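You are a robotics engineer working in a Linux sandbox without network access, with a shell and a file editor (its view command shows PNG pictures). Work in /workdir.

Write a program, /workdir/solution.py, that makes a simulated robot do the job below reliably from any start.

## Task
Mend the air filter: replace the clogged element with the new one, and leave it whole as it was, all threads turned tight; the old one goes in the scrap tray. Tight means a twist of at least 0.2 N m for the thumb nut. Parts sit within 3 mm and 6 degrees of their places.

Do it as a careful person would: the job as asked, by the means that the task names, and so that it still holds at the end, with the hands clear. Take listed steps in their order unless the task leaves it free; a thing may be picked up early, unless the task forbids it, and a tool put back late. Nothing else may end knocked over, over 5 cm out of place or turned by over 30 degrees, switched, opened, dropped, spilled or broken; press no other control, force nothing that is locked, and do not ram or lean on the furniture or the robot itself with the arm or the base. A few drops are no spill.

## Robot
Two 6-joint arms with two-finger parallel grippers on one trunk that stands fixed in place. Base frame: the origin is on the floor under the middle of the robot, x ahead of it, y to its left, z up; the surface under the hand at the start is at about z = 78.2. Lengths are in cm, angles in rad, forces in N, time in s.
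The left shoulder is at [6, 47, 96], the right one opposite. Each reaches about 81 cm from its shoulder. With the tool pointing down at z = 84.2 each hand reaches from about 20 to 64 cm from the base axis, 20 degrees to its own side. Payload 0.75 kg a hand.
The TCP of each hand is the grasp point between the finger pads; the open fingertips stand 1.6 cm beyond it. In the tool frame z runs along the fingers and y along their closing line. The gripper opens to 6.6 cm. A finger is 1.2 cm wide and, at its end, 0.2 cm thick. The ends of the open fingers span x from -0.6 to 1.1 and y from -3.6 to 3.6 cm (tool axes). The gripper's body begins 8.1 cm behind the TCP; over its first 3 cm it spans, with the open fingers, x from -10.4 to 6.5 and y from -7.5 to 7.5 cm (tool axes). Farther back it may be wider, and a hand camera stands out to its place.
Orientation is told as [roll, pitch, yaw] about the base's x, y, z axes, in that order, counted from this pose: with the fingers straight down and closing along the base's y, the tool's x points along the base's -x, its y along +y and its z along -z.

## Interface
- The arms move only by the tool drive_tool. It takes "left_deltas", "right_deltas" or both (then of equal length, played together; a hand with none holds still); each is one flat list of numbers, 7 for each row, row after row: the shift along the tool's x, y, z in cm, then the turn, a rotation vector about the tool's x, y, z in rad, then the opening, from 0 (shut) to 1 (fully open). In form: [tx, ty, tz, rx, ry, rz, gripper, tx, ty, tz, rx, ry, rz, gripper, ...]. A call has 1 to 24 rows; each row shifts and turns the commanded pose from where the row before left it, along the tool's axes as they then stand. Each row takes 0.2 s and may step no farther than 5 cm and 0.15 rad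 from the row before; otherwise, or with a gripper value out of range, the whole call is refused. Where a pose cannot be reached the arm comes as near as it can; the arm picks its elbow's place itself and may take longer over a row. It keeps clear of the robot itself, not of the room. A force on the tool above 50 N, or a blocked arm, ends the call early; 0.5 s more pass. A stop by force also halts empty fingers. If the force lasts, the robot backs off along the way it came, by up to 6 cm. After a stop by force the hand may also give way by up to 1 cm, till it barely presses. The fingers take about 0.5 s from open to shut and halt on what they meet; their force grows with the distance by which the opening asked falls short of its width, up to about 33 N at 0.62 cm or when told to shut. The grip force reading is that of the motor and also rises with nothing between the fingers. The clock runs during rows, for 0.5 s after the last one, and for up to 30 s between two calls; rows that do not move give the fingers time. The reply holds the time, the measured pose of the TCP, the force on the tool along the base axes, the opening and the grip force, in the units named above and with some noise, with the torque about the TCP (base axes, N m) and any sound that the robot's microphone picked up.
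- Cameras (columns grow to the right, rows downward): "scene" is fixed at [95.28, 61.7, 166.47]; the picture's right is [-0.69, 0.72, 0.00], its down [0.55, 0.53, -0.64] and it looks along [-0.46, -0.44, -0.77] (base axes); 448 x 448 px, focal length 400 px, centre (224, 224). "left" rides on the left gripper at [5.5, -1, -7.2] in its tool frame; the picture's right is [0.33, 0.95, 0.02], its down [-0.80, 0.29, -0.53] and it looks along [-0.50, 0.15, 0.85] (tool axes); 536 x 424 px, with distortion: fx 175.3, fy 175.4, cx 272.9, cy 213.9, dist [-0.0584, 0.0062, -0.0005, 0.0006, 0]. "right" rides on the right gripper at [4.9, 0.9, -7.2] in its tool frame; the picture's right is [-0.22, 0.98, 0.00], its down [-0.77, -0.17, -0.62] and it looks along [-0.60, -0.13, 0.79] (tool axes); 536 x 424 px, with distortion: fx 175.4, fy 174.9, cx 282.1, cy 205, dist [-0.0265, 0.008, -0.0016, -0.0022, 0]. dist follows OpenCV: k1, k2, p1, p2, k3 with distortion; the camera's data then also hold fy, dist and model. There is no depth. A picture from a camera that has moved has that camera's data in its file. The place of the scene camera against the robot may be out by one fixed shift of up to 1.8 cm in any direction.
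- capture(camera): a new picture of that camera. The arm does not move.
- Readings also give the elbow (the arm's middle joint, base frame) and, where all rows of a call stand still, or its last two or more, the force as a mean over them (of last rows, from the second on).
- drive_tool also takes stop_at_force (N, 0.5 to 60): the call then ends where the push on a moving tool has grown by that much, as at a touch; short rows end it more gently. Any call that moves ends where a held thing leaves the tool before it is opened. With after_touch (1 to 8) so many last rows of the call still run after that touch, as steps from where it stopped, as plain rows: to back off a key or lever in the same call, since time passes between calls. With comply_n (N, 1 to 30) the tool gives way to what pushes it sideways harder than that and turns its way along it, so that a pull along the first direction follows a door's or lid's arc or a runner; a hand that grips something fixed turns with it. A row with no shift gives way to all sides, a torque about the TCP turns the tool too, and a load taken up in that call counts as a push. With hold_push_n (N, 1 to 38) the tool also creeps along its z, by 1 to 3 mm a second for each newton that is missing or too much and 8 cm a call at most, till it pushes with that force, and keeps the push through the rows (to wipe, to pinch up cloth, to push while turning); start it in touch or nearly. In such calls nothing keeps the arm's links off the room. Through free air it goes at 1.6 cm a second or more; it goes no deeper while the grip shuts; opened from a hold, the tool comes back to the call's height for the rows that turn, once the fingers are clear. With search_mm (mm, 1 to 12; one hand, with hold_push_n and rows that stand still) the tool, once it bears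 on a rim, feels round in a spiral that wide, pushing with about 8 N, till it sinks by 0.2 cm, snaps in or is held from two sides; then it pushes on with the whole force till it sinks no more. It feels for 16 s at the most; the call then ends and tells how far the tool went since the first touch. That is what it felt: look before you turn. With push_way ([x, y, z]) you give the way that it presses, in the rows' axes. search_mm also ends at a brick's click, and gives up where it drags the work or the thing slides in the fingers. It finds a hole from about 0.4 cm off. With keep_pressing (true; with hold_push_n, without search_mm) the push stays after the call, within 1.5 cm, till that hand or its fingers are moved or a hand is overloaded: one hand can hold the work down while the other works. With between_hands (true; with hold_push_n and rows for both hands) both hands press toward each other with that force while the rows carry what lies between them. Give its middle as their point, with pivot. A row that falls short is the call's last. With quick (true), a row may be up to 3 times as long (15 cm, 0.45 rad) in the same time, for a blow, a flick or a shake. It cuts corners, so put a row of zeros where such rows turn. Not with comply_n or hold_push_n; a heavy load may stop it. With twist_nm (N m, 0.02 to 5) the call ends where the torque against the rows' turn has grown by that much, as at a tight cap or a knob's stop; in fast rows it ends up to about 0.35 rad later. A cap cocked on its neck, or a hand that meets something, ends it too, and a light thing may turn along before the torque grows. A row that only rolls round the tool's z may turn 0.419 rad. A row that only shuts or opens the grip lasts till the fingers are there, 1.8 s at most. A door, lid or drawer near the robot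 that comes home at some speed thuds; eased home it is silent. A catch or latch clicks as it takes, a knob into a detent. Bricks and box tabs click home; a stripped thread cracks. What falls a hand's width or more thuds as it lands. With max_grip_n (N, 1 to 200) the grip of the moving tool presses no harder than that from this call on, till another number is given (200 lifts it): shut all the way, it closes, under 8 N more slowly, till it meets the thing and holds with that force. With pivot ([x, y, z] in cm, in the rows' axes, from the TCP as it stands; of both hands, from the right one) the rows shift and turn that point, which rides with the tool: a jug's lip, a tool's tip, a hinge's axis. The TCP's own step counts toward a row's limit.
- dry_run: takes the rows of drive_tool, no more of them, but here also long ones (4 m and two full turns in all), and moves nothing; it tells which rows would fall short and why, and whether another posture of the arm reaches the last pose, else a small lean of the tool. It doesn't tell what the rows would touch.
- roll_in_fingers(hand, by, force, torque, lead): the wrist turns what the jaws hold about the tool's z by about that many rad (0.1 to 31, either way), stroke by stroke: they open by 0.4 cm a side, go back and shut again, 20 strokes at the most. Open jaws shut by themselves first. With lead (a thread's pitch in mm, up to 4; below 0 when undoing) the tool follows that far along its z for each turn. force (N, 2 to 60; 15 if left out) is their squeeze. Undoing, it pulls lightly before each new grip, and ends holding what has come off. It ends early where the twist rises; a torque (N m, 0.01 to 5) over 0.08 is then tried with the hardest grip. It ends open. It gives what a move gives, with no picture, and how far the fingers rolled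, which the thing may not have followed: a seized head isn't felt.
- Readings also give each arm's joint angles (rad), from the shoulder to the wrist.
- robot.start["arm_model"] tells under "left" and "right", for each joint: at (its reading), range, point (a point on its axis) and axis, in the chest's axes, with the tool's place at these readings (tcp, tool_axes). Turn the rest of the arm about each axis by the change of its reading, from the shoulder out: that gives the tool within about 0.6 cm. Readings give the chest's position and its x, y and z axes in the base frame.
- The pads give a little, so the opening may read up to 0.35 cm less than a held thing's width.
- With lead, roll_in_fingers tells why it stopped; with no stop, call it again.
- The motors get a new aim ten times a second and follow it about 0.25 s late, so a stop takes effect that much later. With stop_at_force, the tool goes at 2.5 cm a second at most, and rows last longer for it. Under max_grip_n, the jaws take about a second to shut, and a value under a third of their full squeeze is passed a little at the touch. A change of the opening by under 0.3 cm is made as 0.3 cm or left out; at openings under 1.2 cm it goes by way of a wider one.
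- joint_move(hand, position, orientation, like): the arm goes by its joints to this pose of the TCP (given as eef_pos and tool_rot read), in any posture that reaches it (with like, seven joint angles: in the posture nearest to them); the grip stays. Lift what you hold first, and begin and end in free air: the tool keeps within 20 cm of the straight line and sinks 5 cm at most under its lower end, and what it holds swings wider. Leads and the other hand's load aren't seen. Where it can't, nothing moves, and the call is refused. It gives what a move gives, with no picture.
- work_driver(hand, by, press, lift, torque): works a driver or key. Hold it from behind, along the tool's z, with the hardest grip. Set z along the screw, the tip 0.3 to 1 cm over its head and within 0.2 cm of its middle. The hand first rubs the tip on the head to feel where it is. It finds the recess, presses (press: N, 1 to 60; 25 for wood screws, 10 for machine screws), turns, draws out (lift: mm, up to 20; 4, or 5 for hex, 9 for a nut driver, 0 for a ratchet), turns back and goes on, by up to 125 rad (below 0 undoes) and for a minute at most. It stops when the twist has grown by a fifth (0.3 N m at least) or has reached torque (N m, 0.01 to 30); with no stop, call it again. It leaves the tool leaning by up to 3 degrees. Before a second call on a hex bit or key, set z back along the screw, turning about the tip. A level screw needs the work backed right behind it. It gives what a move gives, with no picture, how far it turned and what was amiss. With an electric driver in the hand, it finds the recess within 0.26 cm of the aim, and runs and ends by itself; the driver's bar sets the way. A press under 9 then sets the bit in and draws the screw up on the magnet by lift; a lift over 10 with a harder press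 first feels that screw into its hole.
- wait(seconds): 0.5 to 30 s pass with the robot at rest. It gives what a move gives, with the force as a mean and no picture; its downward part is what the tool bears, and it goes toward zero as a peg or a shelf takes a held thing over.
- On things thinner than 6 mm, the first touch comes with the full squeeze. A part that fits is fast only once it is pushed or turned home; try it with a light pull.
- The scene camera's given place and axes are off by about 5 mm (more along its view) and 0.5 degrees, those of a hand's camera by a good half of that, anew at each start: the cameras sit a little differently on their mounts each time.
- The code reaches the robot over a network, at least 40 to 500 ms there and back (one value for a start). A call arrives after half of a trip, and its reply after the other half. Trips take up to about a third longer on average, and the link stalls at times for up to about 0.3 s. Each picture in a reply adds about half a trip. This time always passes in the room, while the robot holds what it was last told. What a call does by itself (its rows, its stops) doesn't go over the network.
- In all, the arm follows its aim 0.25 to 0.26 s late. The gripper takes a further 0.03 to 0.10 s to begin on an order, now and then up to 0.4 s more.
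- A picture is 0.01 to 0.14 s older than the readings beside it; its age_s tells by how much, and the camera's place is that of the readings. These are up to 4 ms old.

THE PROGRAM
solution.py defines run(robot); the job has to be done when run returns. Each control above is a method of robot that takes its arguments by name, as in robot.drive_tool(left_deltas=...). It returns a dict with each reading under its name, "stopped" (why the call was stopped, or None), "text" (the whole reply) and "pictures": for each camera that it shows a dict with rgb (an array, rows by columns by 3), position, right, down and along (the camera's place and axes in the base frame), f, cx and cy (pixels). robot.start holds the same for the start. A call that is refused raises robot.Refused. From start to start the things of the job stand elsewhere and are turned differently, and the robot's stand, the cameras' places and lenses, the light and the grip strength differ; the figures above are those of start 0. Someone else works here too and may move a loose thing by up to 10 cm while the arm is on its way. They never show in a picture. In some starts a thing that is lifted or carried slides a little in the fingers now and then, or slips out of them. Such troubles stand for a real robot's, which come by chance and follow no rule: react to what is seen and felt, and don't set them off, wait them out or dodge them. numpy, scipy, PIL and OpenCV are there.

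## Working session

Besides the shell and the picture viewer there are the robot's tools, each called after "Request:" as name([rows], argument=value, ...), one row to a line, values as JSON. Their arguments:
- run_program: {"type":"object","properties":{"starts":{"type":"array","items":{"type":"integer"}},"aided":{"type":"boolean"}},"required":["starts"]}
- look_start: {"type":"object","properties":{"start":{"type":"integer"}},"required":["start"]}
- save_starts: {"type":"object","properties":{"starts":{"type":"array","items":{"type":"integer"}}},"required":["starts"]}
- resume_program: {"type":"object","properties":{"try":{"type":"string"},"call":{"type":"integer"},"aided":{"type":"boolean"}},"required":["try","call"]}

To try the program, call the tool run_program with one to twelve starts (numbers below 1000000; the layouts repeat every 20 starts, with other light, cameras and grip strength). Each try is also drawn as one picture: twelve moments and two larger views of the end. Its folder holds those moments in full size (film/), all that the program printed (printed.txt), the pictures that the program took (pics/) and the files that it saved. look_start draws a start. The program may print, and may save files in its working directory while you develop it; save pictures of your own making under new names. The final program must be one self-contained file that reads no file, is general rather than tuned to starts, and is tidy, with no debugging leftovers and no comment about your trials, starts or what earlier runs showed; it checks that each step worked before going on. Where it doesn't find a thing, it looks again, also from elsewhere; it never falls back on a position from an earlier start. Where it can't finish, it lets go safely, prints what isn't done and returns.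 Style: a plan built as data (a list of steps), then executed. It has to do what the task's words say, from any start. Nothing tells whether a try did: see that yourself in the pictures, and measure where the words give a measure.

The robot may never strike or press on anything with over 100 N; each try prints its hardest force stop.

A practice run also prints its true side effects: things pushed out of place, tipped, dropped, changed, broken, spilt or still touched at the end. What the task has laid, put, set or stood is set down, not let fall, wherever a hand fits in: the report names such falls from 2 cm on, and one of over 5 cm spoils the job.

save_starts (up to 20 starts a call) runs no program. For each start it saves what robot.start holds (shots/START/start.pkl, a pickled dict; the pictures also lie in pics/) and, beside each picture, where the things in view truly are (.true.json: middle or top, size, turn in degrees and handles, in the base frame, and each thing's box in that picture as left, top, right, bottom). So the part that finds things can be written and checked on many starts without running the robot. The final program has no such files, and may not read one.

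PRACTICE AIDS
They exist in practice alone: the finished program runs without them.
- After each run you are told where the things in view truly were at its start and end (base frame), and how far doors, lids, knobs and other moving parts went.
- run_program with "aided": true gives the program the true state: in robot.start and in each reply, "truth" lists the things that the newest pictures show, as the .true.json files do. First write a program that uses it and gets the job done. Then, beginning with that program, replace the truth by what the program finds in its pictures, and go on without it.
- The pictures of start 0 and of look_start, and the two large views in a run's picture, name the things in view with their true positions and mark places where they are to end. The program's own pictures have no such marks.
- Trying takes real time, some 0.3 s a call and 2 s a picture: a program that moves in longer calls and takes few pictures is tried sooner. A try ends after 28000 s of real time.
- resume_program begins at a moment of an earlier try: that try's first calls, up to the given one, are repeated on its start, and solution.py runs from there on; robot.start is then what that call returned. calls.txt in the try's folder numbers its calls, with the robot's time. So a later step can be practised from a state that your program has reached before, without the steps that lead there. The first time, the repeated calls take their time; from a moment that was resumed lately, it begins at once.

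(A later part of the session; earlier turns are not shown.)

View /workdir/pics/scenes0.png

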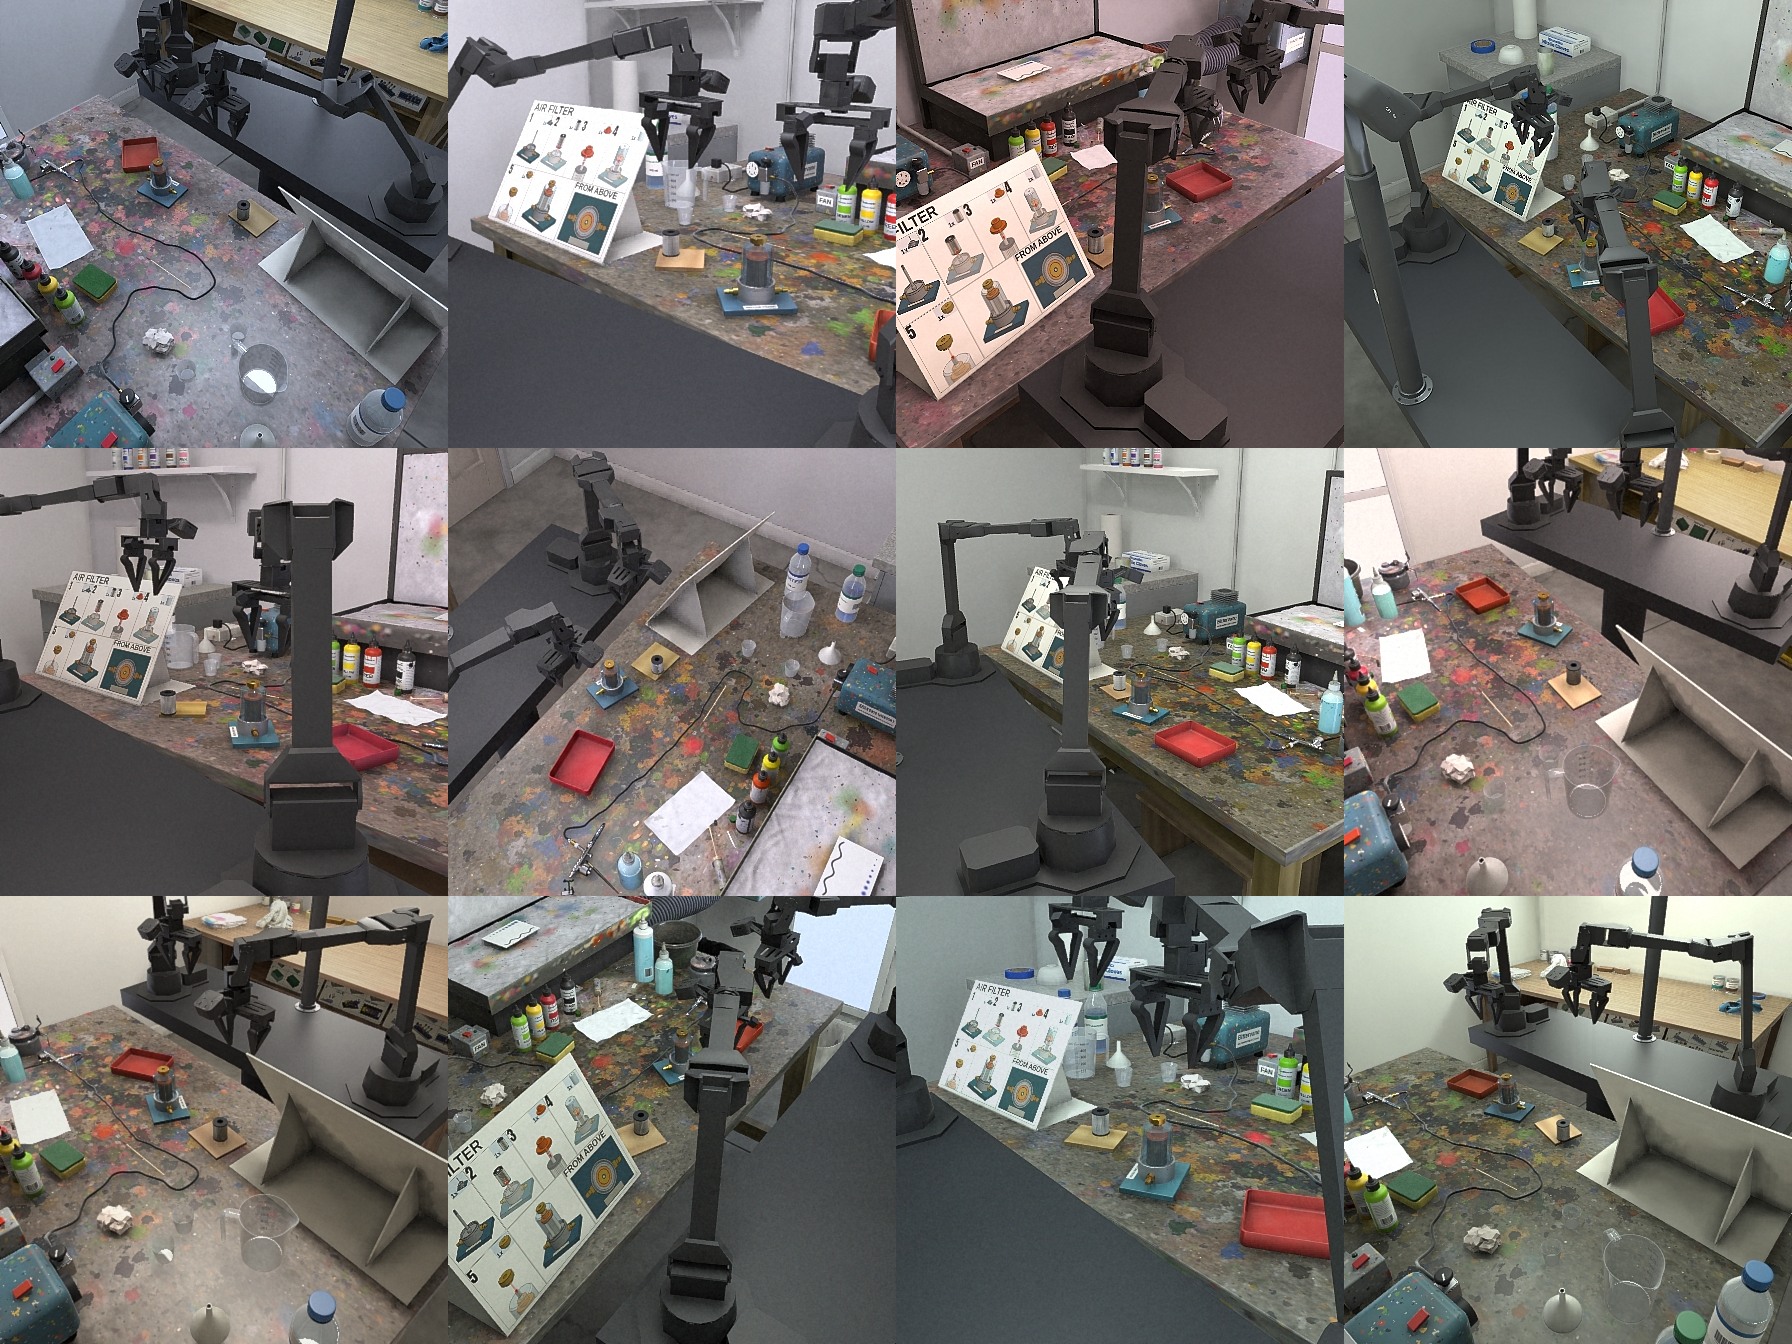

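```bash
cd /workdir && python3 -c "
from PIL import Image
W=Image.new('RGB',(1600,900))
W.paste(Image.open('shots/2/pics/000_scene.png').crop((0,150,225,420)).resize((750,900),Image.LANCZOS),(0,0))
W.paste(Image.open('shots/1/pics/000_scene.png').crop((200,210,360,330)).resize((850,637),Image.LANCZOS),(750,0))
W.paste(Image.open('shots/17/pics/000_left.png').crop((150,80,450,200)).resize((657,263),Image.LANCZOS),(750,637))
W.save('pics/a.png')
"
```

```text
(no output)
```

View /workdir/pics/a.png

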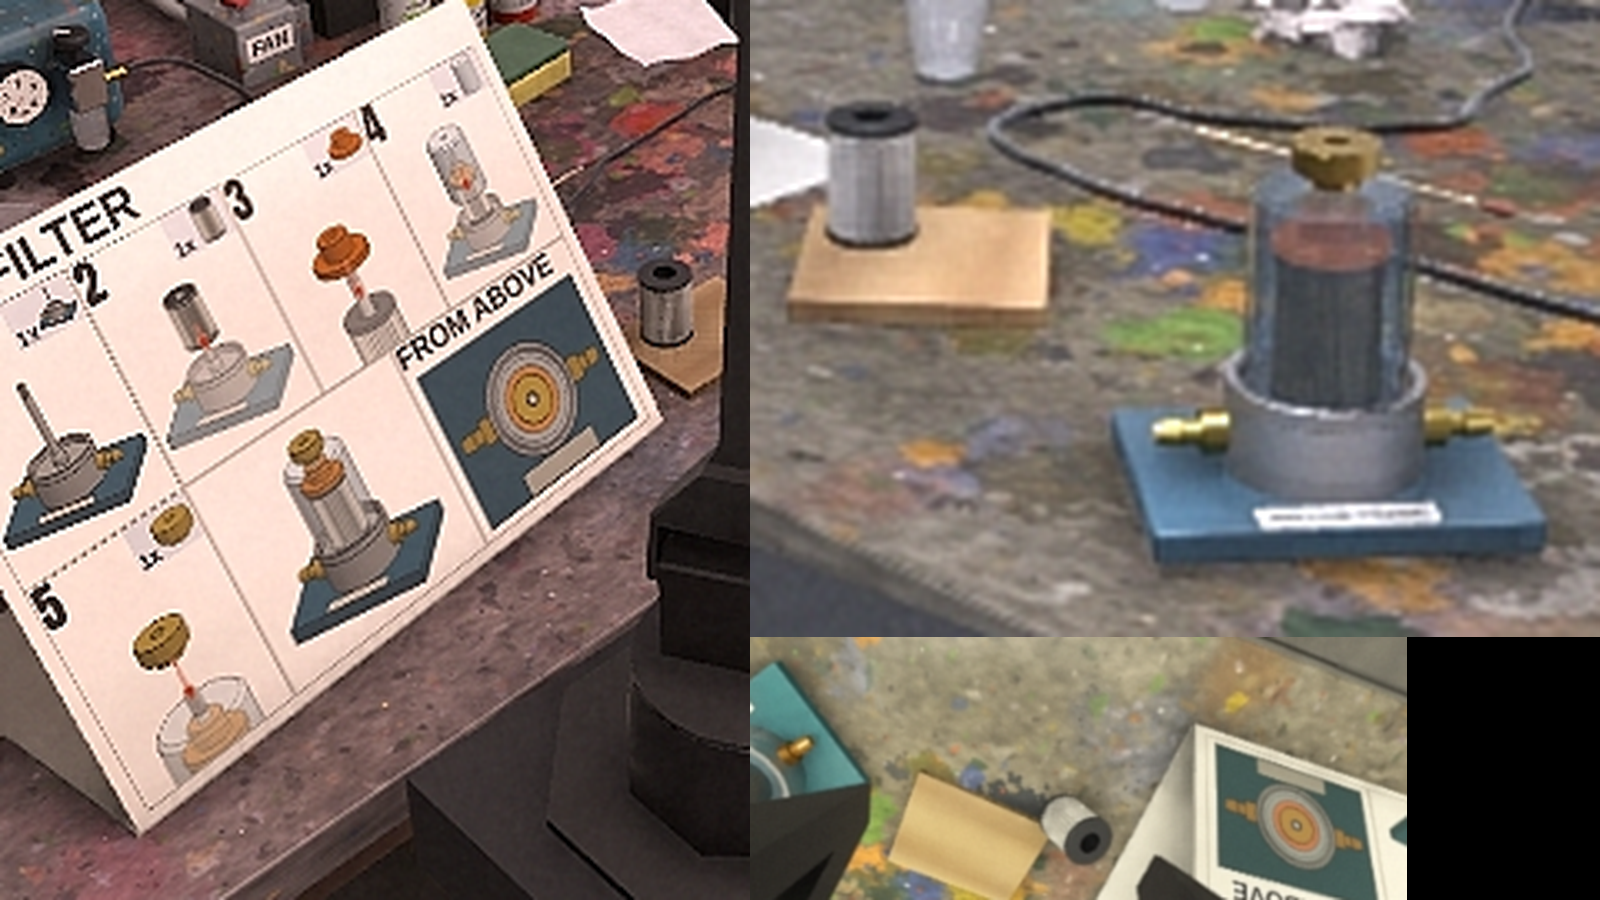

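Request:
look_start(start=17)

```text
time_s: 0.0
left_eef_pos: [32.63, 13.7, 104.03]
left_tool_rot: [0.017, 0.016, -0.002]
left_ft_force: [-0.1, 0.7, 0.8]
left_moment: [0.0, 0.0, -0.01]
left_gripper_width: 6.6
left_gripper_force: 0.1
left_joint angles: [0.895, 0.246, 0.0, 1.312, 0.002, 1.606, 0.894]
left_elbow: [14.19, 36.78, 123.59]
right_eef_pos: [30.75, -17.54, 110.2]
right_tool_rot: [-0.017, 0.012, 0.002]
right_ft_force: [-0.2, -0.1, -0.5]
right_moment: [-0.03, -0.05, 0.03]
right_gripper_width: 6.6
right_gripper_force: 0.0
right_joint angles: [0.873, 0.115, 0.0, 1.286, -0.002, 1.761, 0.871]
right_elbow: [11.99, -39.81, 125.09]
chest position: [0.01, 0.02, 96.01]
chest axes: [[1.0, -0.0001, 0.0], [0.0001, 1.0, 0.0], [0.0, 0.0, 1.0]]
pictures: runs/002_start17/pics/000_scene.png, runs/002_start17/pics/000_right.png, runs/002_start17/pics/000_left.png
```

```bash
mkdir -p /workdir/dev && cd /workdir && cat > solution.py <<'EOF'
import numpy as np, pickle, time
from scipy.spatial.transform import Rotation as Rot
R0=np.diag([-1.,1,-1])
def rot(rpy): return Rot.from_euler('xyz',rpy).as_matrix()@R0
def run(robot):
    st=robot.start
    T={t['name']:t for t in st['truth']}
    cmd={h:(np.array(st[h+'_eef_pos']),rot(st[h+'_tool_rot'])) for h in ('left','right')}
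    def show(r,h,tag):
        print(tag,r['time_s'],r[h+'_eef_pos'],r[h+'_tool_rot'],r[h+'_ft_force'],r[h+'_moment'],r[h+'_gripper_width'],r['stopped'],list(r['pictures']))
    def go(h,p,R,g=1,step=2.5):
        p0,Ra=cmd[h]; p=np.array(p,float)
        rv=Rot.from_matrix(Ra.T@R).as_rotvec()
        n=int(max(1,np.ceil(np.linalg.norm(p-p0)/step),np.ceil(np.linalg.norm(rv)/0.12)))
        rows=[];Rc=Ra
        for i in range(n):
            rows+=list(Rc.T@(p-p0)/n)+list(rv/n)+[g]
            Rc=Rc@Rot.from_rotvec(rv/n).as_matrix()
        r=robot.drive_tool(**{h+'_deltas':[float(v) for v in rows]})
        cmd[h]=(p,R)
        show(r,h,f'go {np.round(p,2)}')
        return r
    n=np.array(T['thumb nut']['centre'])
    e=np.array(T['new element']['centre'])
    r=go('left',[e[0],e[1]+5,103],rot([0,0,0]))
    print(r['text']); print(r.keys())
    go('right',n+[0,0,12],rot([0,0,0]))
    r=robot.capture(camera='right'); print(r['text'], r.keys())
    for i in range(2):
        r=robot.drive_tool(right_deltas=[0,0,0,0,0,0,1]*2); show(r,'right','zero')
    print(r['text'])
    go('right',n+[5,0,4],rot([0,0,0])); robot.capture(camera='right')
    go('right',n+[0,0,4],rot([0,0,0])); robot.capture(camera='right')
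    for k in range(1,7):
        go('right',n+[0.1*k,0,4],rot([0,0,0]))
    for k in range(5,-5,-1):
        go('right',n+[0.1*k,0,4],rot([0,0,0]))
    for k in list(range(1,7))+list(range(5,-5,-1)):
        go('right',n+[0,0.1*k,4],rot([0,0,0]))
    for k in list(range(1,7))+list(range(5,-5,-1)):
        go('right',n+[0,0,4+0.2*k],rot([0,0,0]))
    go('right',n+[-3,-12,12],rot([0,0,0]))
    go('left',e+[0,0,6],rot([0,0,0])); robot.capture(camera='left')
    go('left',e+[0,0,16],rot([0,0,0]))
    go('left',n+[-5,8,-2],rot([0,0,-1.0])); robot.capture(camera='left')
    go('left',n+[-4,6.4,-5],rot([0,-0.5,-1.0])); robot.capture(camera='left')
    robot.capture(camera='scene')
EOF
```

```text
(no output)
```

Request:
run_program(starts=[0], aided=true)

```text
start 0: the program ran to its end; ended at 65 s after 66 calls; force stops 0; side effects: none; picture: runs/003_start0/film.png
truly, at the start (base frame, cm): air filter base middle [46.9, -10.9, 84.3], turned -80.0 degrees; new element middle [37.6, 13.9, 81.6], turned -164.0 degrees; element retainer middle [46.9, -10.9, 87.9], turned -80.0 degrees; filter bowl middle [46.9, -10.9, 85.6], turned -80.0 degrees; thumb nut middle [46.9, -10.9, 89.9], turned -80.0 degrees; clogged element middle [46.9, -10.9, 84.6], turned -80.0 degrees; scrap top [41.7, -28.1, 78.6], turned -126.0 degrees; scrap tray middle [41.7, -28.1, 79.6], turned -126.0 degrees; spares board middle [35.7, 16.1, 78.7], turned -92.0 degrees; used cotton swab middle [65.0, 12.5, 78.4], turned -84.0 degrees; airbrush needle stop middle [63.4, -36.7, 78.8], turned to 0.0 degrees (shut 0.0, open 360.0); air hose middle [68.2, 2.3, 79.1]; airbrush middle [63.1, -43.2, 79.1], turned -81.0 degrees
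truly, at the end (base frame, cm): air filter base middle [46.9, -10.9, 84.3], turned -80.0 degrees; new element middle [35.4, 15.9, 81.6], turned -164.0 degrees; element retainer middle [46.9, -10.9, 87.9], turned -80.0 degrees; filter bowl middle [46.9, -10.9, 85.6], turned -80.0 degrees; thumb nut middle [46.9, -10.9, 89.9], turned -80.0 degrees; clogged element middle [46.9, -10.9, 84.6], turned -80.0 degrees; scrap top [41.7, -28.1, 78.6], turned -126.0 degrees; spares board middle [35.7, 16.1, 78.7], turned -92.0 degrees; air hose middle [68.2, 2.3, 79.1]; used cotton swab middle [65.0, 12.5, 78.4], turned -84.0 degrees; scrap tray middle [41.7, -28.1, 79.6], turned -126.0 degrees; airbrush needle stop middle [63.4, -36.7, 78.8], turned to 0.0 degrees (shut 0.0, open 360.0); sponge middle [80.2, 2.8, 79.8]; paper towel middle [78.3, -18.4, 78.4], its own corners [[74.3, -7.1, 78.7], [70.5, -27.5, 78.9], [82.3, -29.8, 78.8], [86.0, -9.5, 79.2]], 100% lying open; airbrush middle [63.1, -43.2, 79.1], turned -81.0 degrees; nozzle cap middle [76.9, -40.5, 92.2], turned -87.0 degrees
truly, parts that move: airbrush needle stop turns from 0 (shut) to 360 (open) degrees: 0 at the start, 0 to 0 on the way, 0 at the end
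002] [-2.5, -1.6, -2.7] [0.04, -0.09, 0.02] 6.6 None []
go [ 46.9 -10.9  94.3] 40.7 [44.2, -11.04, 97.46] [-0.014, 0.014, 0.002] [-2.4, -3.4, -3.4] [0.05, -0.04, 0.04] 6.6 None []
go [ 46.9 -10.9  94.5] 41.6 [44.23, -11.01, 97.76] [-0.014, 0.012, 0.002] [-3.6, -2.5, -3.3] [0.03, -0.05, 0.02] 6.6 None []
go [ 46.9 -10.9  94.7] 42.5 [44.18, -11.05, 97.78] [-0.015, 0.016, 0.002] [-2.0, -2.0, -3.5] [0.04, -0.03, 0.0] 6.6 None []
go [ 46.9 -10.9  94.9] 43.4 [44.2, -11.03, 98.15] [-0.014, 0.014, 0.002] [-3.6, -2.4, -2.8] [0.05, -0.01, 0.02] 6.6 None []
go [ 46.9 -10.9  95.1] 44.3 [44.2, -11.02, 98.4] [-0.014, 0.012, 0.002] [-3.6, -3.3, -2.9] [0.06, -0.04, -0.01] 6.6 None []
go [ 46.9 -10.9  94.9] 45.2 [44.23, -10.99, 98.4] [-0.012, 0.01, 0.002] [-0.6, -1.9, -1.2] [-0.04, 0.01, 0.0] 6.6 None []
go [ 46.9 -10.9  94.7] 46.1 [44.36, -10.9, 98.3] [-0.007, 0.005, 0.002] [4.9, 6.2, 1.6] [-0.01, 0.02, -0.01] 6.6 None []
go [ 46.9 -10.9  94.5] 47.0 [44.39, -10.87, 98.24] [-0.005, 0.003, 0.002] [5.0, 4.5, 2.0] [-0.05, 0.04, -0.02] 6.6 None []
go [ 46.9 -10.9  94.3] 48.0 [44.35, -10.9, 97.91] [-0.007, 0.005, 0.002] [4.8, 6.6, 2.0] [-0.06, 0.03, -0.01] 6.6 None []
go [ 46.9 -10.9  94.1] 48.9 [44.39, -10.87, 97.84] [-0.005, 0.005, 0.002] [3.9, 5.1, 2.2] [-0.06, 0.02, -0.01] 6.6 None []
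go [ 46.9 -10.9  93.9] 49.8 [44.32, -10.9, 97.45] [-0.008, 0.007, 0.002] [5.8, 6.3, 2.0] [-0.03, 0.02, -0.01] 6.6 None []
go [ 46.9 -10.9  93.7] 50.7 [44.38, -10.88, 97.23] [-0.007, 0.005, 0.002] [6.2, 4.9, 1.9] [-0.05, 0.01, -0.02] 6.6 None []
go [ 46.9 -10.9  93.5] 51.6 [44.39, -10.86, 97.1] [-0.007, 0.005, 0.002] [6.6, 4.4, 2.3] [-0.06, 0.06, -0.01] 6.6 None []
go [ 46.9 -10.9  93.3] 52.5 [44.33, -10.92, 96.76] [-0.009, 0.007, 0.002] [5.8, 6.5, 1.8] [-0.06, 0.04, -0.04] 6.6 None []
go [ 46.9 -10.9  93.1] 53.5 [44.35, -10.93, 96.56] [-0.009, 0.007, 0.002] [6.6, 5.9, 2.1] [-0.08, 0.03, -0.04] 6.6 None []
go [ 43.9 -22.9 101.9] 55.6 [41.41, -22.73, 105.43] [-0.005, 0.007, 0.0] [5.3, 4.7, 2.3] [0.01, -0.12, -0.04] 6.6 None []
go [37.6 13.9 87.6] 57.7 [37.97, 13.9, 88.32] [-0.014, -0.007, 0.0] [0.8, -0.3, 1.8] [0.07, 0.02, -0.07] 6.6 None []
go [37.6 13.9 97.6] 59.5 [37.62, 14.21, 96.74] [0.009, 0.016, 0.0] [0.7, -0.2, -2.0] [-0.03, -0.06, -0.07] 6.6 None []
go [41.9 -2.9 87.9] 62.0 [41.42, -0.07, 89.53] [-0.005, 0.002, -0.84] [-3.9, 6.5, 0.3] [-0.09, -0.01, 0.07] 6.6 None []
go [42.9 -4.5 84.9] 64.1 [42.65, -1.36, 85.39] [0.004, -0.476, -0.846] [6.8, -7.8, -2.0] [0.03, 0.05, -0.04] 6.6 None []
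```

```bash
cd /workdir && ls -R runs/003_start0; head -125 runs/003_start0/printed.txt | cut -c1-400; head -20 runs/003_start0/calls.txt
```

```text
runs/003_start0:
calls.txt
film
film.png
pics
printed.txt
solution.py

runs/003_start0/film:
00_0s.png
01_5s.png
02_11s.png
03_22s.png
04_27s.png
05_33s.png
06_38s.png
07_43s.png
08_49s.png
09_62s.png
10_65s.png
11_65s.png

runs/003_start0/pics:
000_left.json
000_left.png
000_right.json
000_right.png
000_scene.json
000_scene.png
003_right.json
003_right.png
008_right.json
008_right.png
010_right.json
010_right.png
070_left.json
070_left.png
074_left.json
074_left.png
076_left.json
076_left.png
077_scene.json
077_scene.png
go [ 37.6  18.9 103. ] 2.0 [37.63, 18.69, 102.68] [0.004, 0.009, 0.0] [5.9, -4.6, 1.5] [0.04, 0.07, 0.06] 6.6 None []
time_s: 2.0
left_eef_pos: [37.63, 18.69, 102.68]
left_tool_rot: [0.004, 0.009, 0.0]
left_ft_force: [5.9, -4.6, 1.5]
left_moment: [0.04, 0.07, 0.06]
left_gripper_width: 6.6
left_gripper_force: 0.0
left_joint angles: [0.728, 0.23, 0.0, 1.381, 0.003, 1.541, 0.728]
left_elbow: [15.42, 38.61, 123.81]
right_eef_pos: [36.1, -21.01, 103.38]
right_tool_rot: [-0.016, 0.016, 0.004]
right_ft_force: [-2.9, -1.8, -1.4]
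right_moment: [0.03, -0.03, -0.01]
right_gripper_width: 6.6
right_gripper_force: 0.1
right_joint angles: [0.712, 0.147, 0.0, 1.473, 0.0, 1.545, 0.709]
right_elbow: [13.81, -40.3, 124.81]
left joints allow a turn about the tool's z of: [3.665, -2.269]
chest position: [0.01, -0.0, 95.98]
chest axes: [[1.0, 0.0, 0.0], [0.0, 1.0, 0.0], [0.0, 0.0, 1.0]]
dict_keys(['stopped', 'text', 'time_s', 'left_eef_pos', 'left_tool_rot', 'left_ft_force', 'left_moment', 'left_gripper_width', 'left_gripper_force', 'left_joint angles', 'left_elbow', 'right_eef_pos', 'right_tool_rot', 'right_ft_force', 'right_moment', 'right_gripper_width', 'right_gripper_force', 'right_joint angles', 'right_elbow', "left joints allow a turn about the tool's z of", 'chest positio
go [ 46.9 -10.9 101.9] 4.0 [47.27, -11.19, 102.18] [0.0, -0.002, -0.002] [-2.7, -3.7, -0.8] [0.0, -0.03, 0.08] 6.6 None []
taken dict_keys(['stopped', 'text', 'taken', 'truth', 'pictures'])
zero 5.4 [47.25, -11.2, 102.03] [-0.004, 0.002, -0.002] [-3.1, -3.1, 0.3] [0.03, -0.06, 0.09] 6.6 None []
zero 6.5 [47.25, -11.2, 102.03] [-0.004, 0.002, -0.002] [-2.4, -3.8, 0.6] [-0.02, -0.1, 0.05] 6.6 None []
time_s: 6.5
left_eef_pos: [37.59, 18.7, 102.65]
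left_tool_rot: [0.0, 0.007, -0.002]
left_ft_force: [5.1, -4.7, 2.2]
left_mean force: [5.41, -5.24, 1.76]
left_moment: [0.08, 0.03, 0.04]
left_gripper_width: 6.6
left_gripper_force: 0.1
left_joint angles: [0.728, 0.227, 0.0, 1.388, 0.005, 1.534, 0.724]
left_elbow: [15.4, 38.7, 123.9]
right_eef_pos: [47.25, -11.2, 102.03]
right_tool_rot: [-0.004, 0.002, -0.002]
right_ft_force: [-2.4, -3.8, 0.6]
right_mean force: [-2.87, -2.96, -0.09]
right_moment: [-0.02, -0.1, 0.05]
right_gripper_width: 6.6
right_gripper_force: 0.0
right_joint angles: [0.716, 0.901, 0.0, 0.258, 0.0, 1.988, 0.716]
right_elbow: [26.6, -29.2, 109.99]
right joints allow a turn about the tool's z of: [2.269, -3.665]
chest position: [0.01, -0.0, 95.98]
chest axes: [[1.0, 0.0, 0.0], [0.0, 1.0, 0.0], [0.0, 0.0, 1.0]]
go [ 51.9 -10.9  93.9] 7.9 [49.22, -10.86, 97.92] [-0.005, 0.004, 0.0] [-3.4, -2.1, 0.4] [-0.02, -0.05, -0.03] 6.6 None []
go [ 46.9 -10.9  93.9] 9.4 [44.52, -11.0, 96.98] [-0.014, 0.014, 0.004] [8.0, 7.6, 2.1] [-0.04, -0.04, 0.08] 6.6 None []
go [ 47.  -10.9  93.9] 10.7 [44.43, -11.04, 96.85] [-0.016, 0.016, 0.002] [1.7, 1.2, -0.4] [0.01, -0.06, 0.04] 6.6 None []
go [ 47.1 -10.9  93.9] 11.6 [44.42, -11.04, 96.85] [-0.016, 0.016, 0.002] [1.1, 0.7, -1.4] [0.04, -0.02, -0.01] 6.6 None []
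go [ 47.2 -10.9  93.9] 12.5 [44.47, -11.01, 97.17] [-0.014, 0.014, 0.002] [-3.7, -2.7, -2.7] [0.05, -0.06, 0.0] 6.6 None []
go [ 47.3 -10.9  93.9] 13.4 [44.48, -11.01, 97.18] [-0.014, 0.012, 0.002] [-3.9, -2.8, -2.5] [0.07, -0.1, -0.02] 6.6 None []
go [ 47.4 -10.9  93.9] 14.3 [44.55, -10.92, 97.51] [-0.011, 0.009, 0.002] [-5.0, -4.5, -2.9] [0.07, -0.06, -0.01] 6.6 None []
go [ 47.5 -10.9  93.9] 15.2 [44.62, -10.88, 97.75] [-0.007, 0.005, 0.002] [-7.8, -6.6, -2.3] [0.01, -0.07, -0.06] 6.6 None []
go [ 47.4 -10.9  93.9] 16.1 [44.66, -10.84, 97.75] [-0.005, 0.003, 0.002] [1.3, 0.9, 1.1] [0.01, 0.05, -0.02] 6.6 None []
go [ 47.3 -10.9  93.9] 17.0 [44.69, -10.83, 97.77] [-0.004, 0.002, 0.002] [3.2, 3.1, 1.1] [-0.02, 0.02, -0.01] 6.6 None []
go [ 47.2 -10.9  93.9] 17.9 [44.64, -10.87, 97.56] [-0.005, 0.005, 0.002] [5.2, 4.8, 1.9] [-0.05, 0.08, 0.01] 6.6 None []
go [ 47.1 -10.9  93.9] 18.8 [44.59, -10.91, 97.39] [-0.009, 0.007, 0.002] [5.7, 5.2, 1.7] [-0.08, 0.04, 0.04] 6.6 None []
go [ 47.  -10.9  93.9] 19.8 [44.56, -10.96, 97.23] [-0.011, 0.011, 0.002] [7.2, 6.9, 1.6] [-0.03, 0.07, 0.05] 6.6 None []
go [ 46.9 -10.9  93.9] 20.7 [44.52, -11.0, 96.96] [-0.014, 0.012, 0.002] [8.5, 7.4, 1.7] [-0.06, 0.01, 0.04] 6.6 None []
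go [ 46.8 -10.9  93.9] 21.6 [44.45, -11.04, 96.88] [-0.014, 0.014, 0.002] [9.1, 8.6, 1.8] [-0.03, 0.06, 0.09] 6.6 None []
go [ 46.7 -10.9  93.9] 22.5 [44.4, -11.08, 96.92] [-0.014, 0.014, 0.0] [9.0, 7.9, 2.1] [-0.05, 0.01, 0.07] 6.6 None []
go [ 46.6 -10.9  93.9] 23.4 [44.34, -11.11, 96.88] [-0.014, 0.014, -0.002] [9.6, 8.6, 2.8] [-0.05, 0.04, 0.05] 6.6 None []
go [ 46.5 -10.9  93.9] 24.3 [44.25, -11.09, 96.93] [-0.014, 0.012, -0.002] [7.6, 7.3, 1.8] [-0.04, 0.01, 0.07] 6.6 None []
go [ 46.9 -10.8  93.9] 25.2 [44.28, -11.03, 97.27] [-0.012, 0.011, -0.002] [-5.1, -4.6, -2.6] [-0.01, -0.03, 0.03] 6.6 None []
go [ 46.9 -10.7  93.9] 26.1 [44.33, -11.0, 97.58] [-0.009, 0.009, -0.002] [-5.2, -5.5, -1.3] [0.05, -0.04, 0.02] 6.6 None []
go [ 46.9 -10.6  93.9] 27.1 [44.37, -10.96, 97.71] [-0.007, 0.005, -0.001] [-6.7, -6.5, -1.9] [0.08, -0.05, 0.02] 6.6 None []
go [ 46.9 -10.5  93.9] 28.0 [44.38, -10.95, 97.75] [-0.007, 0.005, -0.001] [-6.5, -7.2, -2.0] [0.04, -0.03, 0.06] 6.6 None []
go [ 46.9 -10.4  93.9] 28.9 [44.42, -10.86, 97.89] [-0.005, 0.003, -0.002] [-7.2, -7.4, -2.3] [0.05, -0.05, 0.05] 6.6 None []
go [ 46.9 -10.3  93.9] 29.8 [44.42, -10.77, 97.91] [-0.005, 0.003, -0.002] [-7.2, -7.6, -1.2] [0.06, -0.03, 0.06] 6.6 None []
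go [ 46.9 -10.4  93.9] 30.7 [44.42, -10.76, 97.91] [-0.005, 0.003, -0.002] [-5.8, -6.4, -2.0] [-0.02, -0.02, 0.08] 6.6 None []
go [ 46.9 -10.5  93.9] 31.6 [44.45, -10.74, 97.9] [-0.003, 0.002, -0.002] [-0.5, 0.0, 1.0] [-0.01, 0.03, 0.04] 6.6 None []
go [ 46.9 -10.6  93.9] 32.5 [44.47, -10.73, 97.87] [-0.003, 0.002, -0.002] [2.9, 2.9, 2.2] [-0.08, -0.01, 0.01] 6.6 None []
go [ 46.9 -10.7  93.9] 33.4 [44.44, -10.75, 97.64] [-0.005, 0.003, -0.002] [5.7, 3.8, 2.1] [-0.06, 0.03, 0.02] 6.6 None []
go [ 46.9 -10.8  93.9] 34.4 [44.39, -10.8, 97.42] [-0.007, 0.007, -0.002] [4.8, 4.8, 2.0] [-0.06, 0.02, 0.0] 6.6 None []
go [ 46.9 -10.9  93.9] 35.3 [44.33, -10.83, 97.23] [-0.011, 0.009, -0.002] [7.1, 5.6, 1.7] [-0.01, 0.01, -0.03] 6.6 None []
go [ 46.9 -11.   93.9] 36.2 [44.31, -10.86, 97.05] [-0.012, 0.011, 0.0] [6.3, 8.0, 1.3] [-0.02, 0.06, -0.12] 6.6 None []
go [ 46.9 -11.1  93.9] 37.1 [44.26, -10.93, 96.86] [-0.014, 0.014, 0.0] [7.6, 7.5, 2.1] [-0.05, 0.03, -0.05] 6.6 None []
go [ 46.9 -11.2  93.9] 38.0 [44.23, -10.99, 96.94] [-0.014, 0.014, 0.002] [8.8, 8.3, 1.7] [-0.03, 0.06, -0.06] 6.6 None []
go [ 46.9 -11.3  93.9] 38.9 [44.23, -10.99, 96.94] [-0.014, 0.014, 0.002] [7.5, 7.7, 0.8] [-0.04, -0.01, -0.08] 6.6 None []
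go [ 46.9 -10.9  94.1] 39.8 [44.15, -11.08, 97.02] [-0.017, 0.017, 0.002] [-2.5, -1.6, -2.7] [0.04, -0.09, 0.02] 6.6 None []
go [ 46.9 -10.9  94.3] 40.7 [44.2, -11.04, 97.46] [-0.014, 0.014, 0.002] [-2.4, -3.4, -3.4] [0.05, -0.04, 0.04] 6.6 None []
go [ 46.9 -10.9  94.5] 41.6 [44.23, -11.01, 97.76] [-0.014, 0.012, 0.002] [-3.6, -2.5, -3.3] [0.03, -0.05, 0.02] 6.6 None []
go [ 46.9 -10.9  94.7] 42.5 [44.18, -11.05, 97.78] [-0.015, 0.016, 0.002] [-2.0, -2.0, -3.5] [0.04, -0.03, 0.0] 6.6 None []
go [ 46.9 -10.9  94.9] 43.4 [44.2, -11.03, 98.15] [-0.014, 0.014, 0.002] [-3.6, -2.4, -2.8] [0.05, -0.01, 0.02] 6.6 None []
go [ 46.9 -10.9  95.1] 44.3 [44.2, -11.02, 98.4] [-0.014, 0.012, 0.002] [-3.6, -3.3, -2.9] [0.06, -0.04, -0.01] 6.6 None []
go [ 46.9 -10.9  94.9] 45.2 [44.23, -10.99, 98.4] [-0.012, 0.01, 0.002] [-0.6, -1.9, -1.2] [-0.04, 0.01, 0.0] 6.6 None []
go [ 46.9 -10.9  94.7] 46.1 [44.36, -10.9, 98.3] [-0.007, 0.005, 0.002] [4.9, 6.2, 1.6] [-0.01, 0.02, -0.01] 6.6 None []
go [ 46.9 -10.9  94.5] 47.0 [44.39, -10.87, 98.24] [-0.005, 0.003, 0.002] [5.0, 4.5, 2.0] [-0.05, 0.04, -0.02] 6.6 None []
go [ 46.9 -10.9  94.3] 48.0 [44.35, -10.9, 97.91] [-0.007, 0.005, 0.002] [4.8, 6.6, 2.0] [-0.06, 0.03, -0.01] 6.6 None []
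go [ 46.9 -10.9  94.1] 48.9 [44.39, -10.87, 97.84] [-0.005, 0.005, 0.002] [3.9, 5.1, 2.2] [-0.06, 0.02, -0.01] 6.6 None []
go [ 46.9 -10.9  93.9] 49.8 [44.32, -10.9, 97.45] [-0.008, 0.007, 0.002] [5.8, 6.3, 2.0] [-0.03, 0.02, -0.01] 6.6 None []
go [ 46.9 -10.9  93.7] 50.7 [44.38, -10.88, 97.23] [-0.007, 0.005, 0.002] [6.2, 4.9, 1.9] [-0.05, 0.01, -0.02] 6.6 None []
go [ 46.9 -10.9  93.5] 51.6 [44.39, -10.86, 97.1] [-0.007, 0.005, 0.002] [6.6, 4.4, 2.3] [-0.06, 0.06, -0.01] 6.6 None []
go [ 46.9 -10.9  93.3] 52.5 [44.33, -10.92, 96.76] [-0.009, 0.007, 0.002] [5.8, 6.5, 1.8] [-0.06, 0.04, -0.04] 6.6 None []
go [ 46.9 -10.9  93.1] 53.5 [44.35, -10.93, 96.56] [-0.009, 0.007, 0.002] [6.6, 5.9, 2.1] [-0.08, 0.03, -0.04] 6.6 None []
go [ 43.9 -22.9 101.9] 55.6 [41.41, -22.73, 105.43] [-0.005, 0.007, 0.0] [5.3, 4.7, 2.3] [0.01, -0.12, -0.04] 6.6 None []
go [37.6 13.9 87.6] 57.7 [37.97, 13.9, 88.32] [-0.014, -0.007, 0.0] [0.8, -0.3, 1.8] [0.07, 0.02, -0.07] 6.6 None []
go [37.6 13.9 97.6] 59.5 [37.62, 14.21, 96.74] [0.009, 0.016, 0.0] [0.7, -0.2, -2.0] [-0.03, -0.06, -0.07] 6.6 None []
go [41.9 -2.9 87.9] 62.0 [41.42, -0.07, 89.53] [-0.005, 0.002, -0.84] [-3.9, 6.5, 0.3] [-0.09, -0.01, 0.07] 6.6 None []
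go [42.9 -4.5 84.9] 64.1 [42.65, -1.36, 85.39] [0.004, -0.476, -0.846] [6.8, -7.8, -2.0] [0.03, 0.05, -0.04] 6.6 None []
1 2.0 s drive_tool
2 4.0 s drive_tool
3 4.2 s capture
4 5.4 s drive_tool
5 6.5 s drive_tool
6 7.9 s drive_tool
7 8.1 s capture
8 9.4 s drive_tool
9 9.6 s capture
10 10.7 s drive_tool
11 11.6 s drive_tool
12 12.5 s drive_tool
13 13.4 s drive_tool
14 14.3 s drive_tool
15 15.2 s drive_tool
16 16.1 s drive_tool
17 17.0 s drive_tool
18 17.9 s drive_tool
19 18.8 s drive_tool
20 19.8 s drive_tool
```

View /workdir/runs/003_start0/film.png

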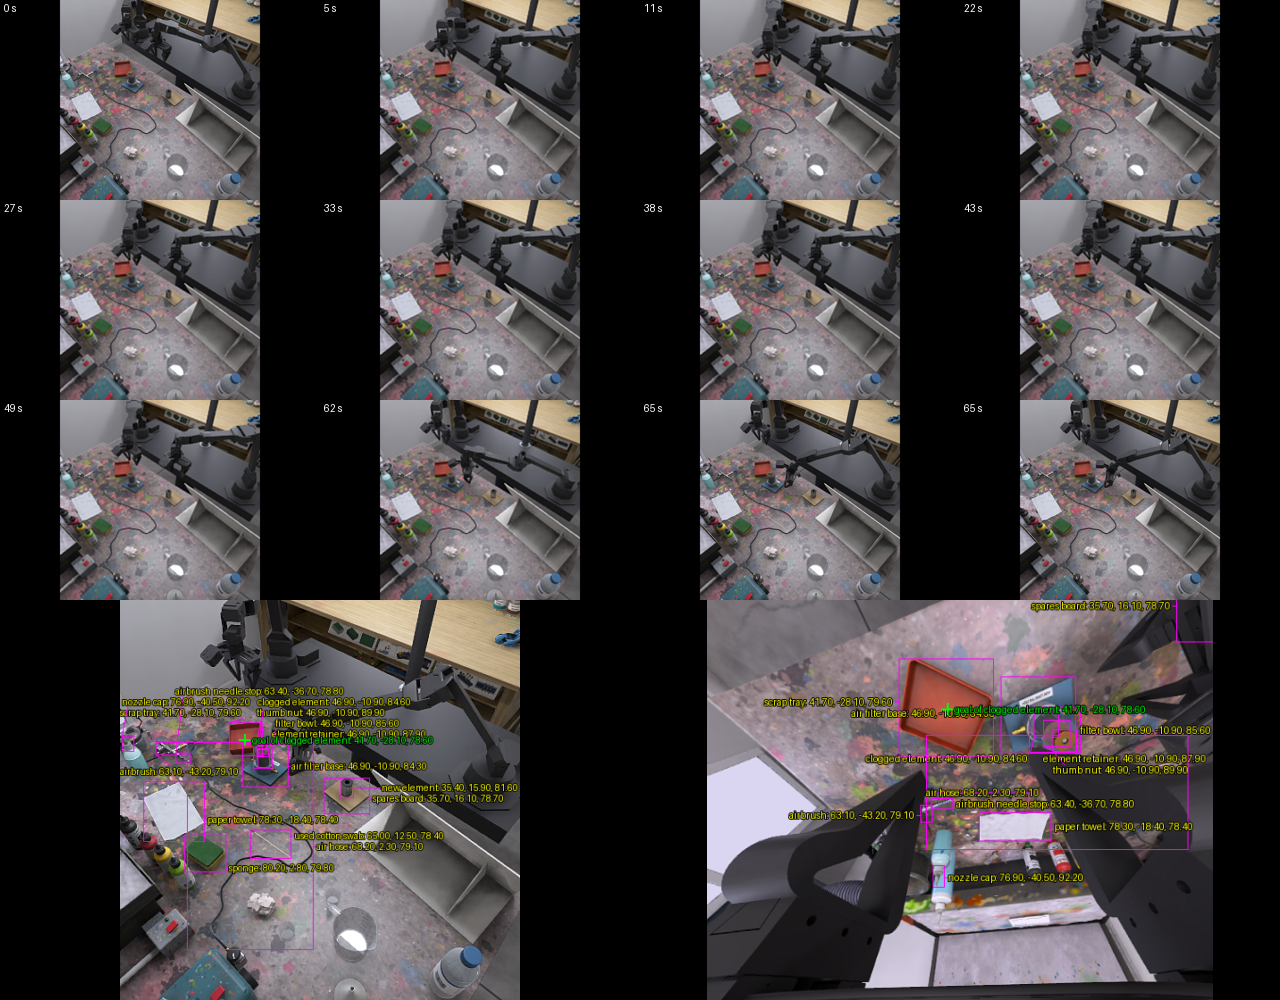

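```bash
cd /workdir && cat > dev/mont.py <<'EOF'
import sys
from PIL import Image, ImageDraw
# usage: mont.py out cols scale crop(l,t,r,b | -) files...
out,cols,sc,crop=sys.argv[1],int(sys.argv[2]),float(sys.argv[3]),sys.argv[4]
ims=[]
for f in sys.argv[5:]:
    c=crop
    if '@' in f: f,c=f.split('@')
    im=Image.open(f).convert('RGB')
    if c!='-': im=im.crop(tuple(map(int,c.split(','))))
    im=im.resize((int(im.width*sc),int(im.height*sc)),Image.BICUBIC)
    ImageDraw.Draw(im).text((2,2),'/'.join(p for p in f.split('/')[-3:] if p!='pics'),fill=(255,255,0))
    ims.append(im)
w=max(i.width for i in ims);h=max(i.height for i in ims)
W=Image.new('RGB',(w*cols,h*((len(ims)+cols-1)//cols)))
for k,i in enumerate(ims): W.paste(i,(w*(k%cols),h*(k//cols)))
W.save(out)
EOF
P=runs/003_start0/pics; python3 dev/mont.py pics/a.png 3 1.15 - $P/003_right.png $P/008_right.png $P/010_right.png $P/070_left.png $P/074_left.png $P/076_left.png
```

```text
(no output)
```

View /workdir/pics/a.png

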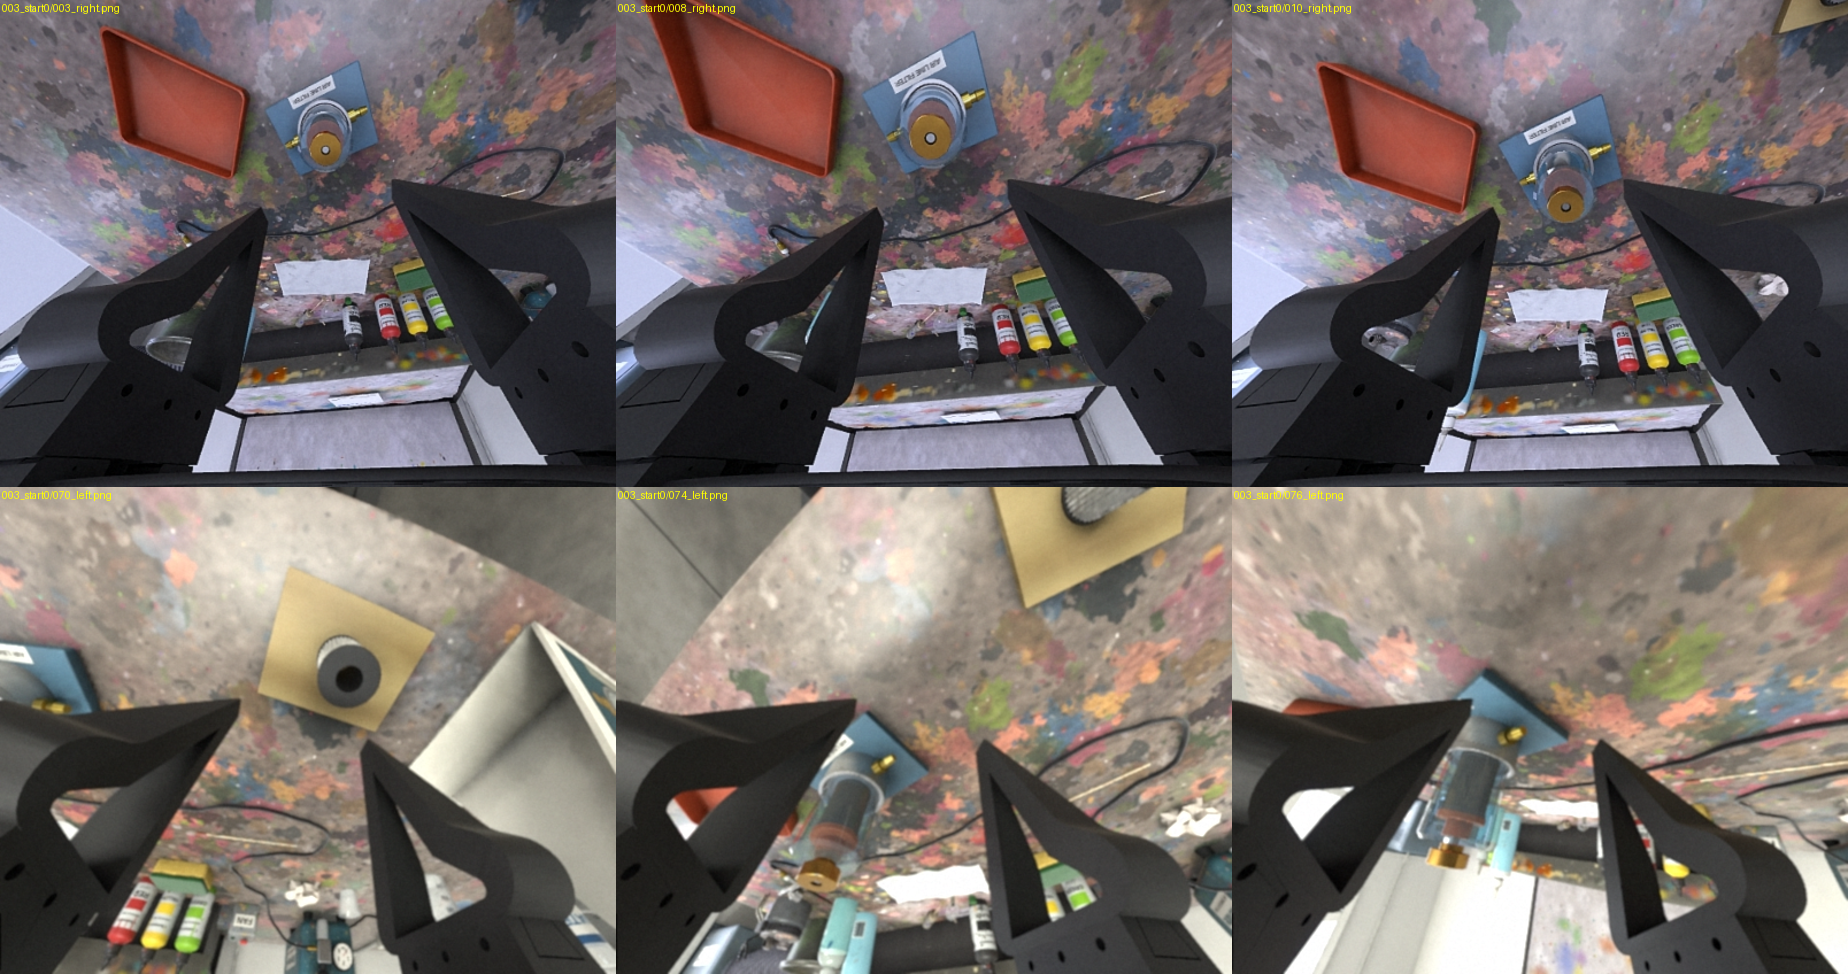

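```bash
cd /workdir && P=runs/003_start0/pics; python3 dev/mont.py pics/a.png 3 4.5 - $P/008_right.png@205,20,345,160 $P/070_left.png@230,90,370,230 $P/074_left.png@140,220,280,360 $P/076_left.png@150,200,290,340 $P/010_right.png@220,70,360,210 shots/10/pics/000_scene.png@190,180,330,320; cat $P/008_right.json
```

```text
{"position": [44.47, -9.92, 105.14], "right": [0.2213, 0.9752, -0.0014], "down": [0.7673, -0.1732, 0.6174], "along": [0.6019, -0.1377, -0.7866], "f": 175.4, "cx": 282.1, "cy": 205.0, "fy": 174.9, "dist": [-0.0265, 0.008, -0.0016, -0.0022, 0], "model": "radial", "age_s": 0.085}
```

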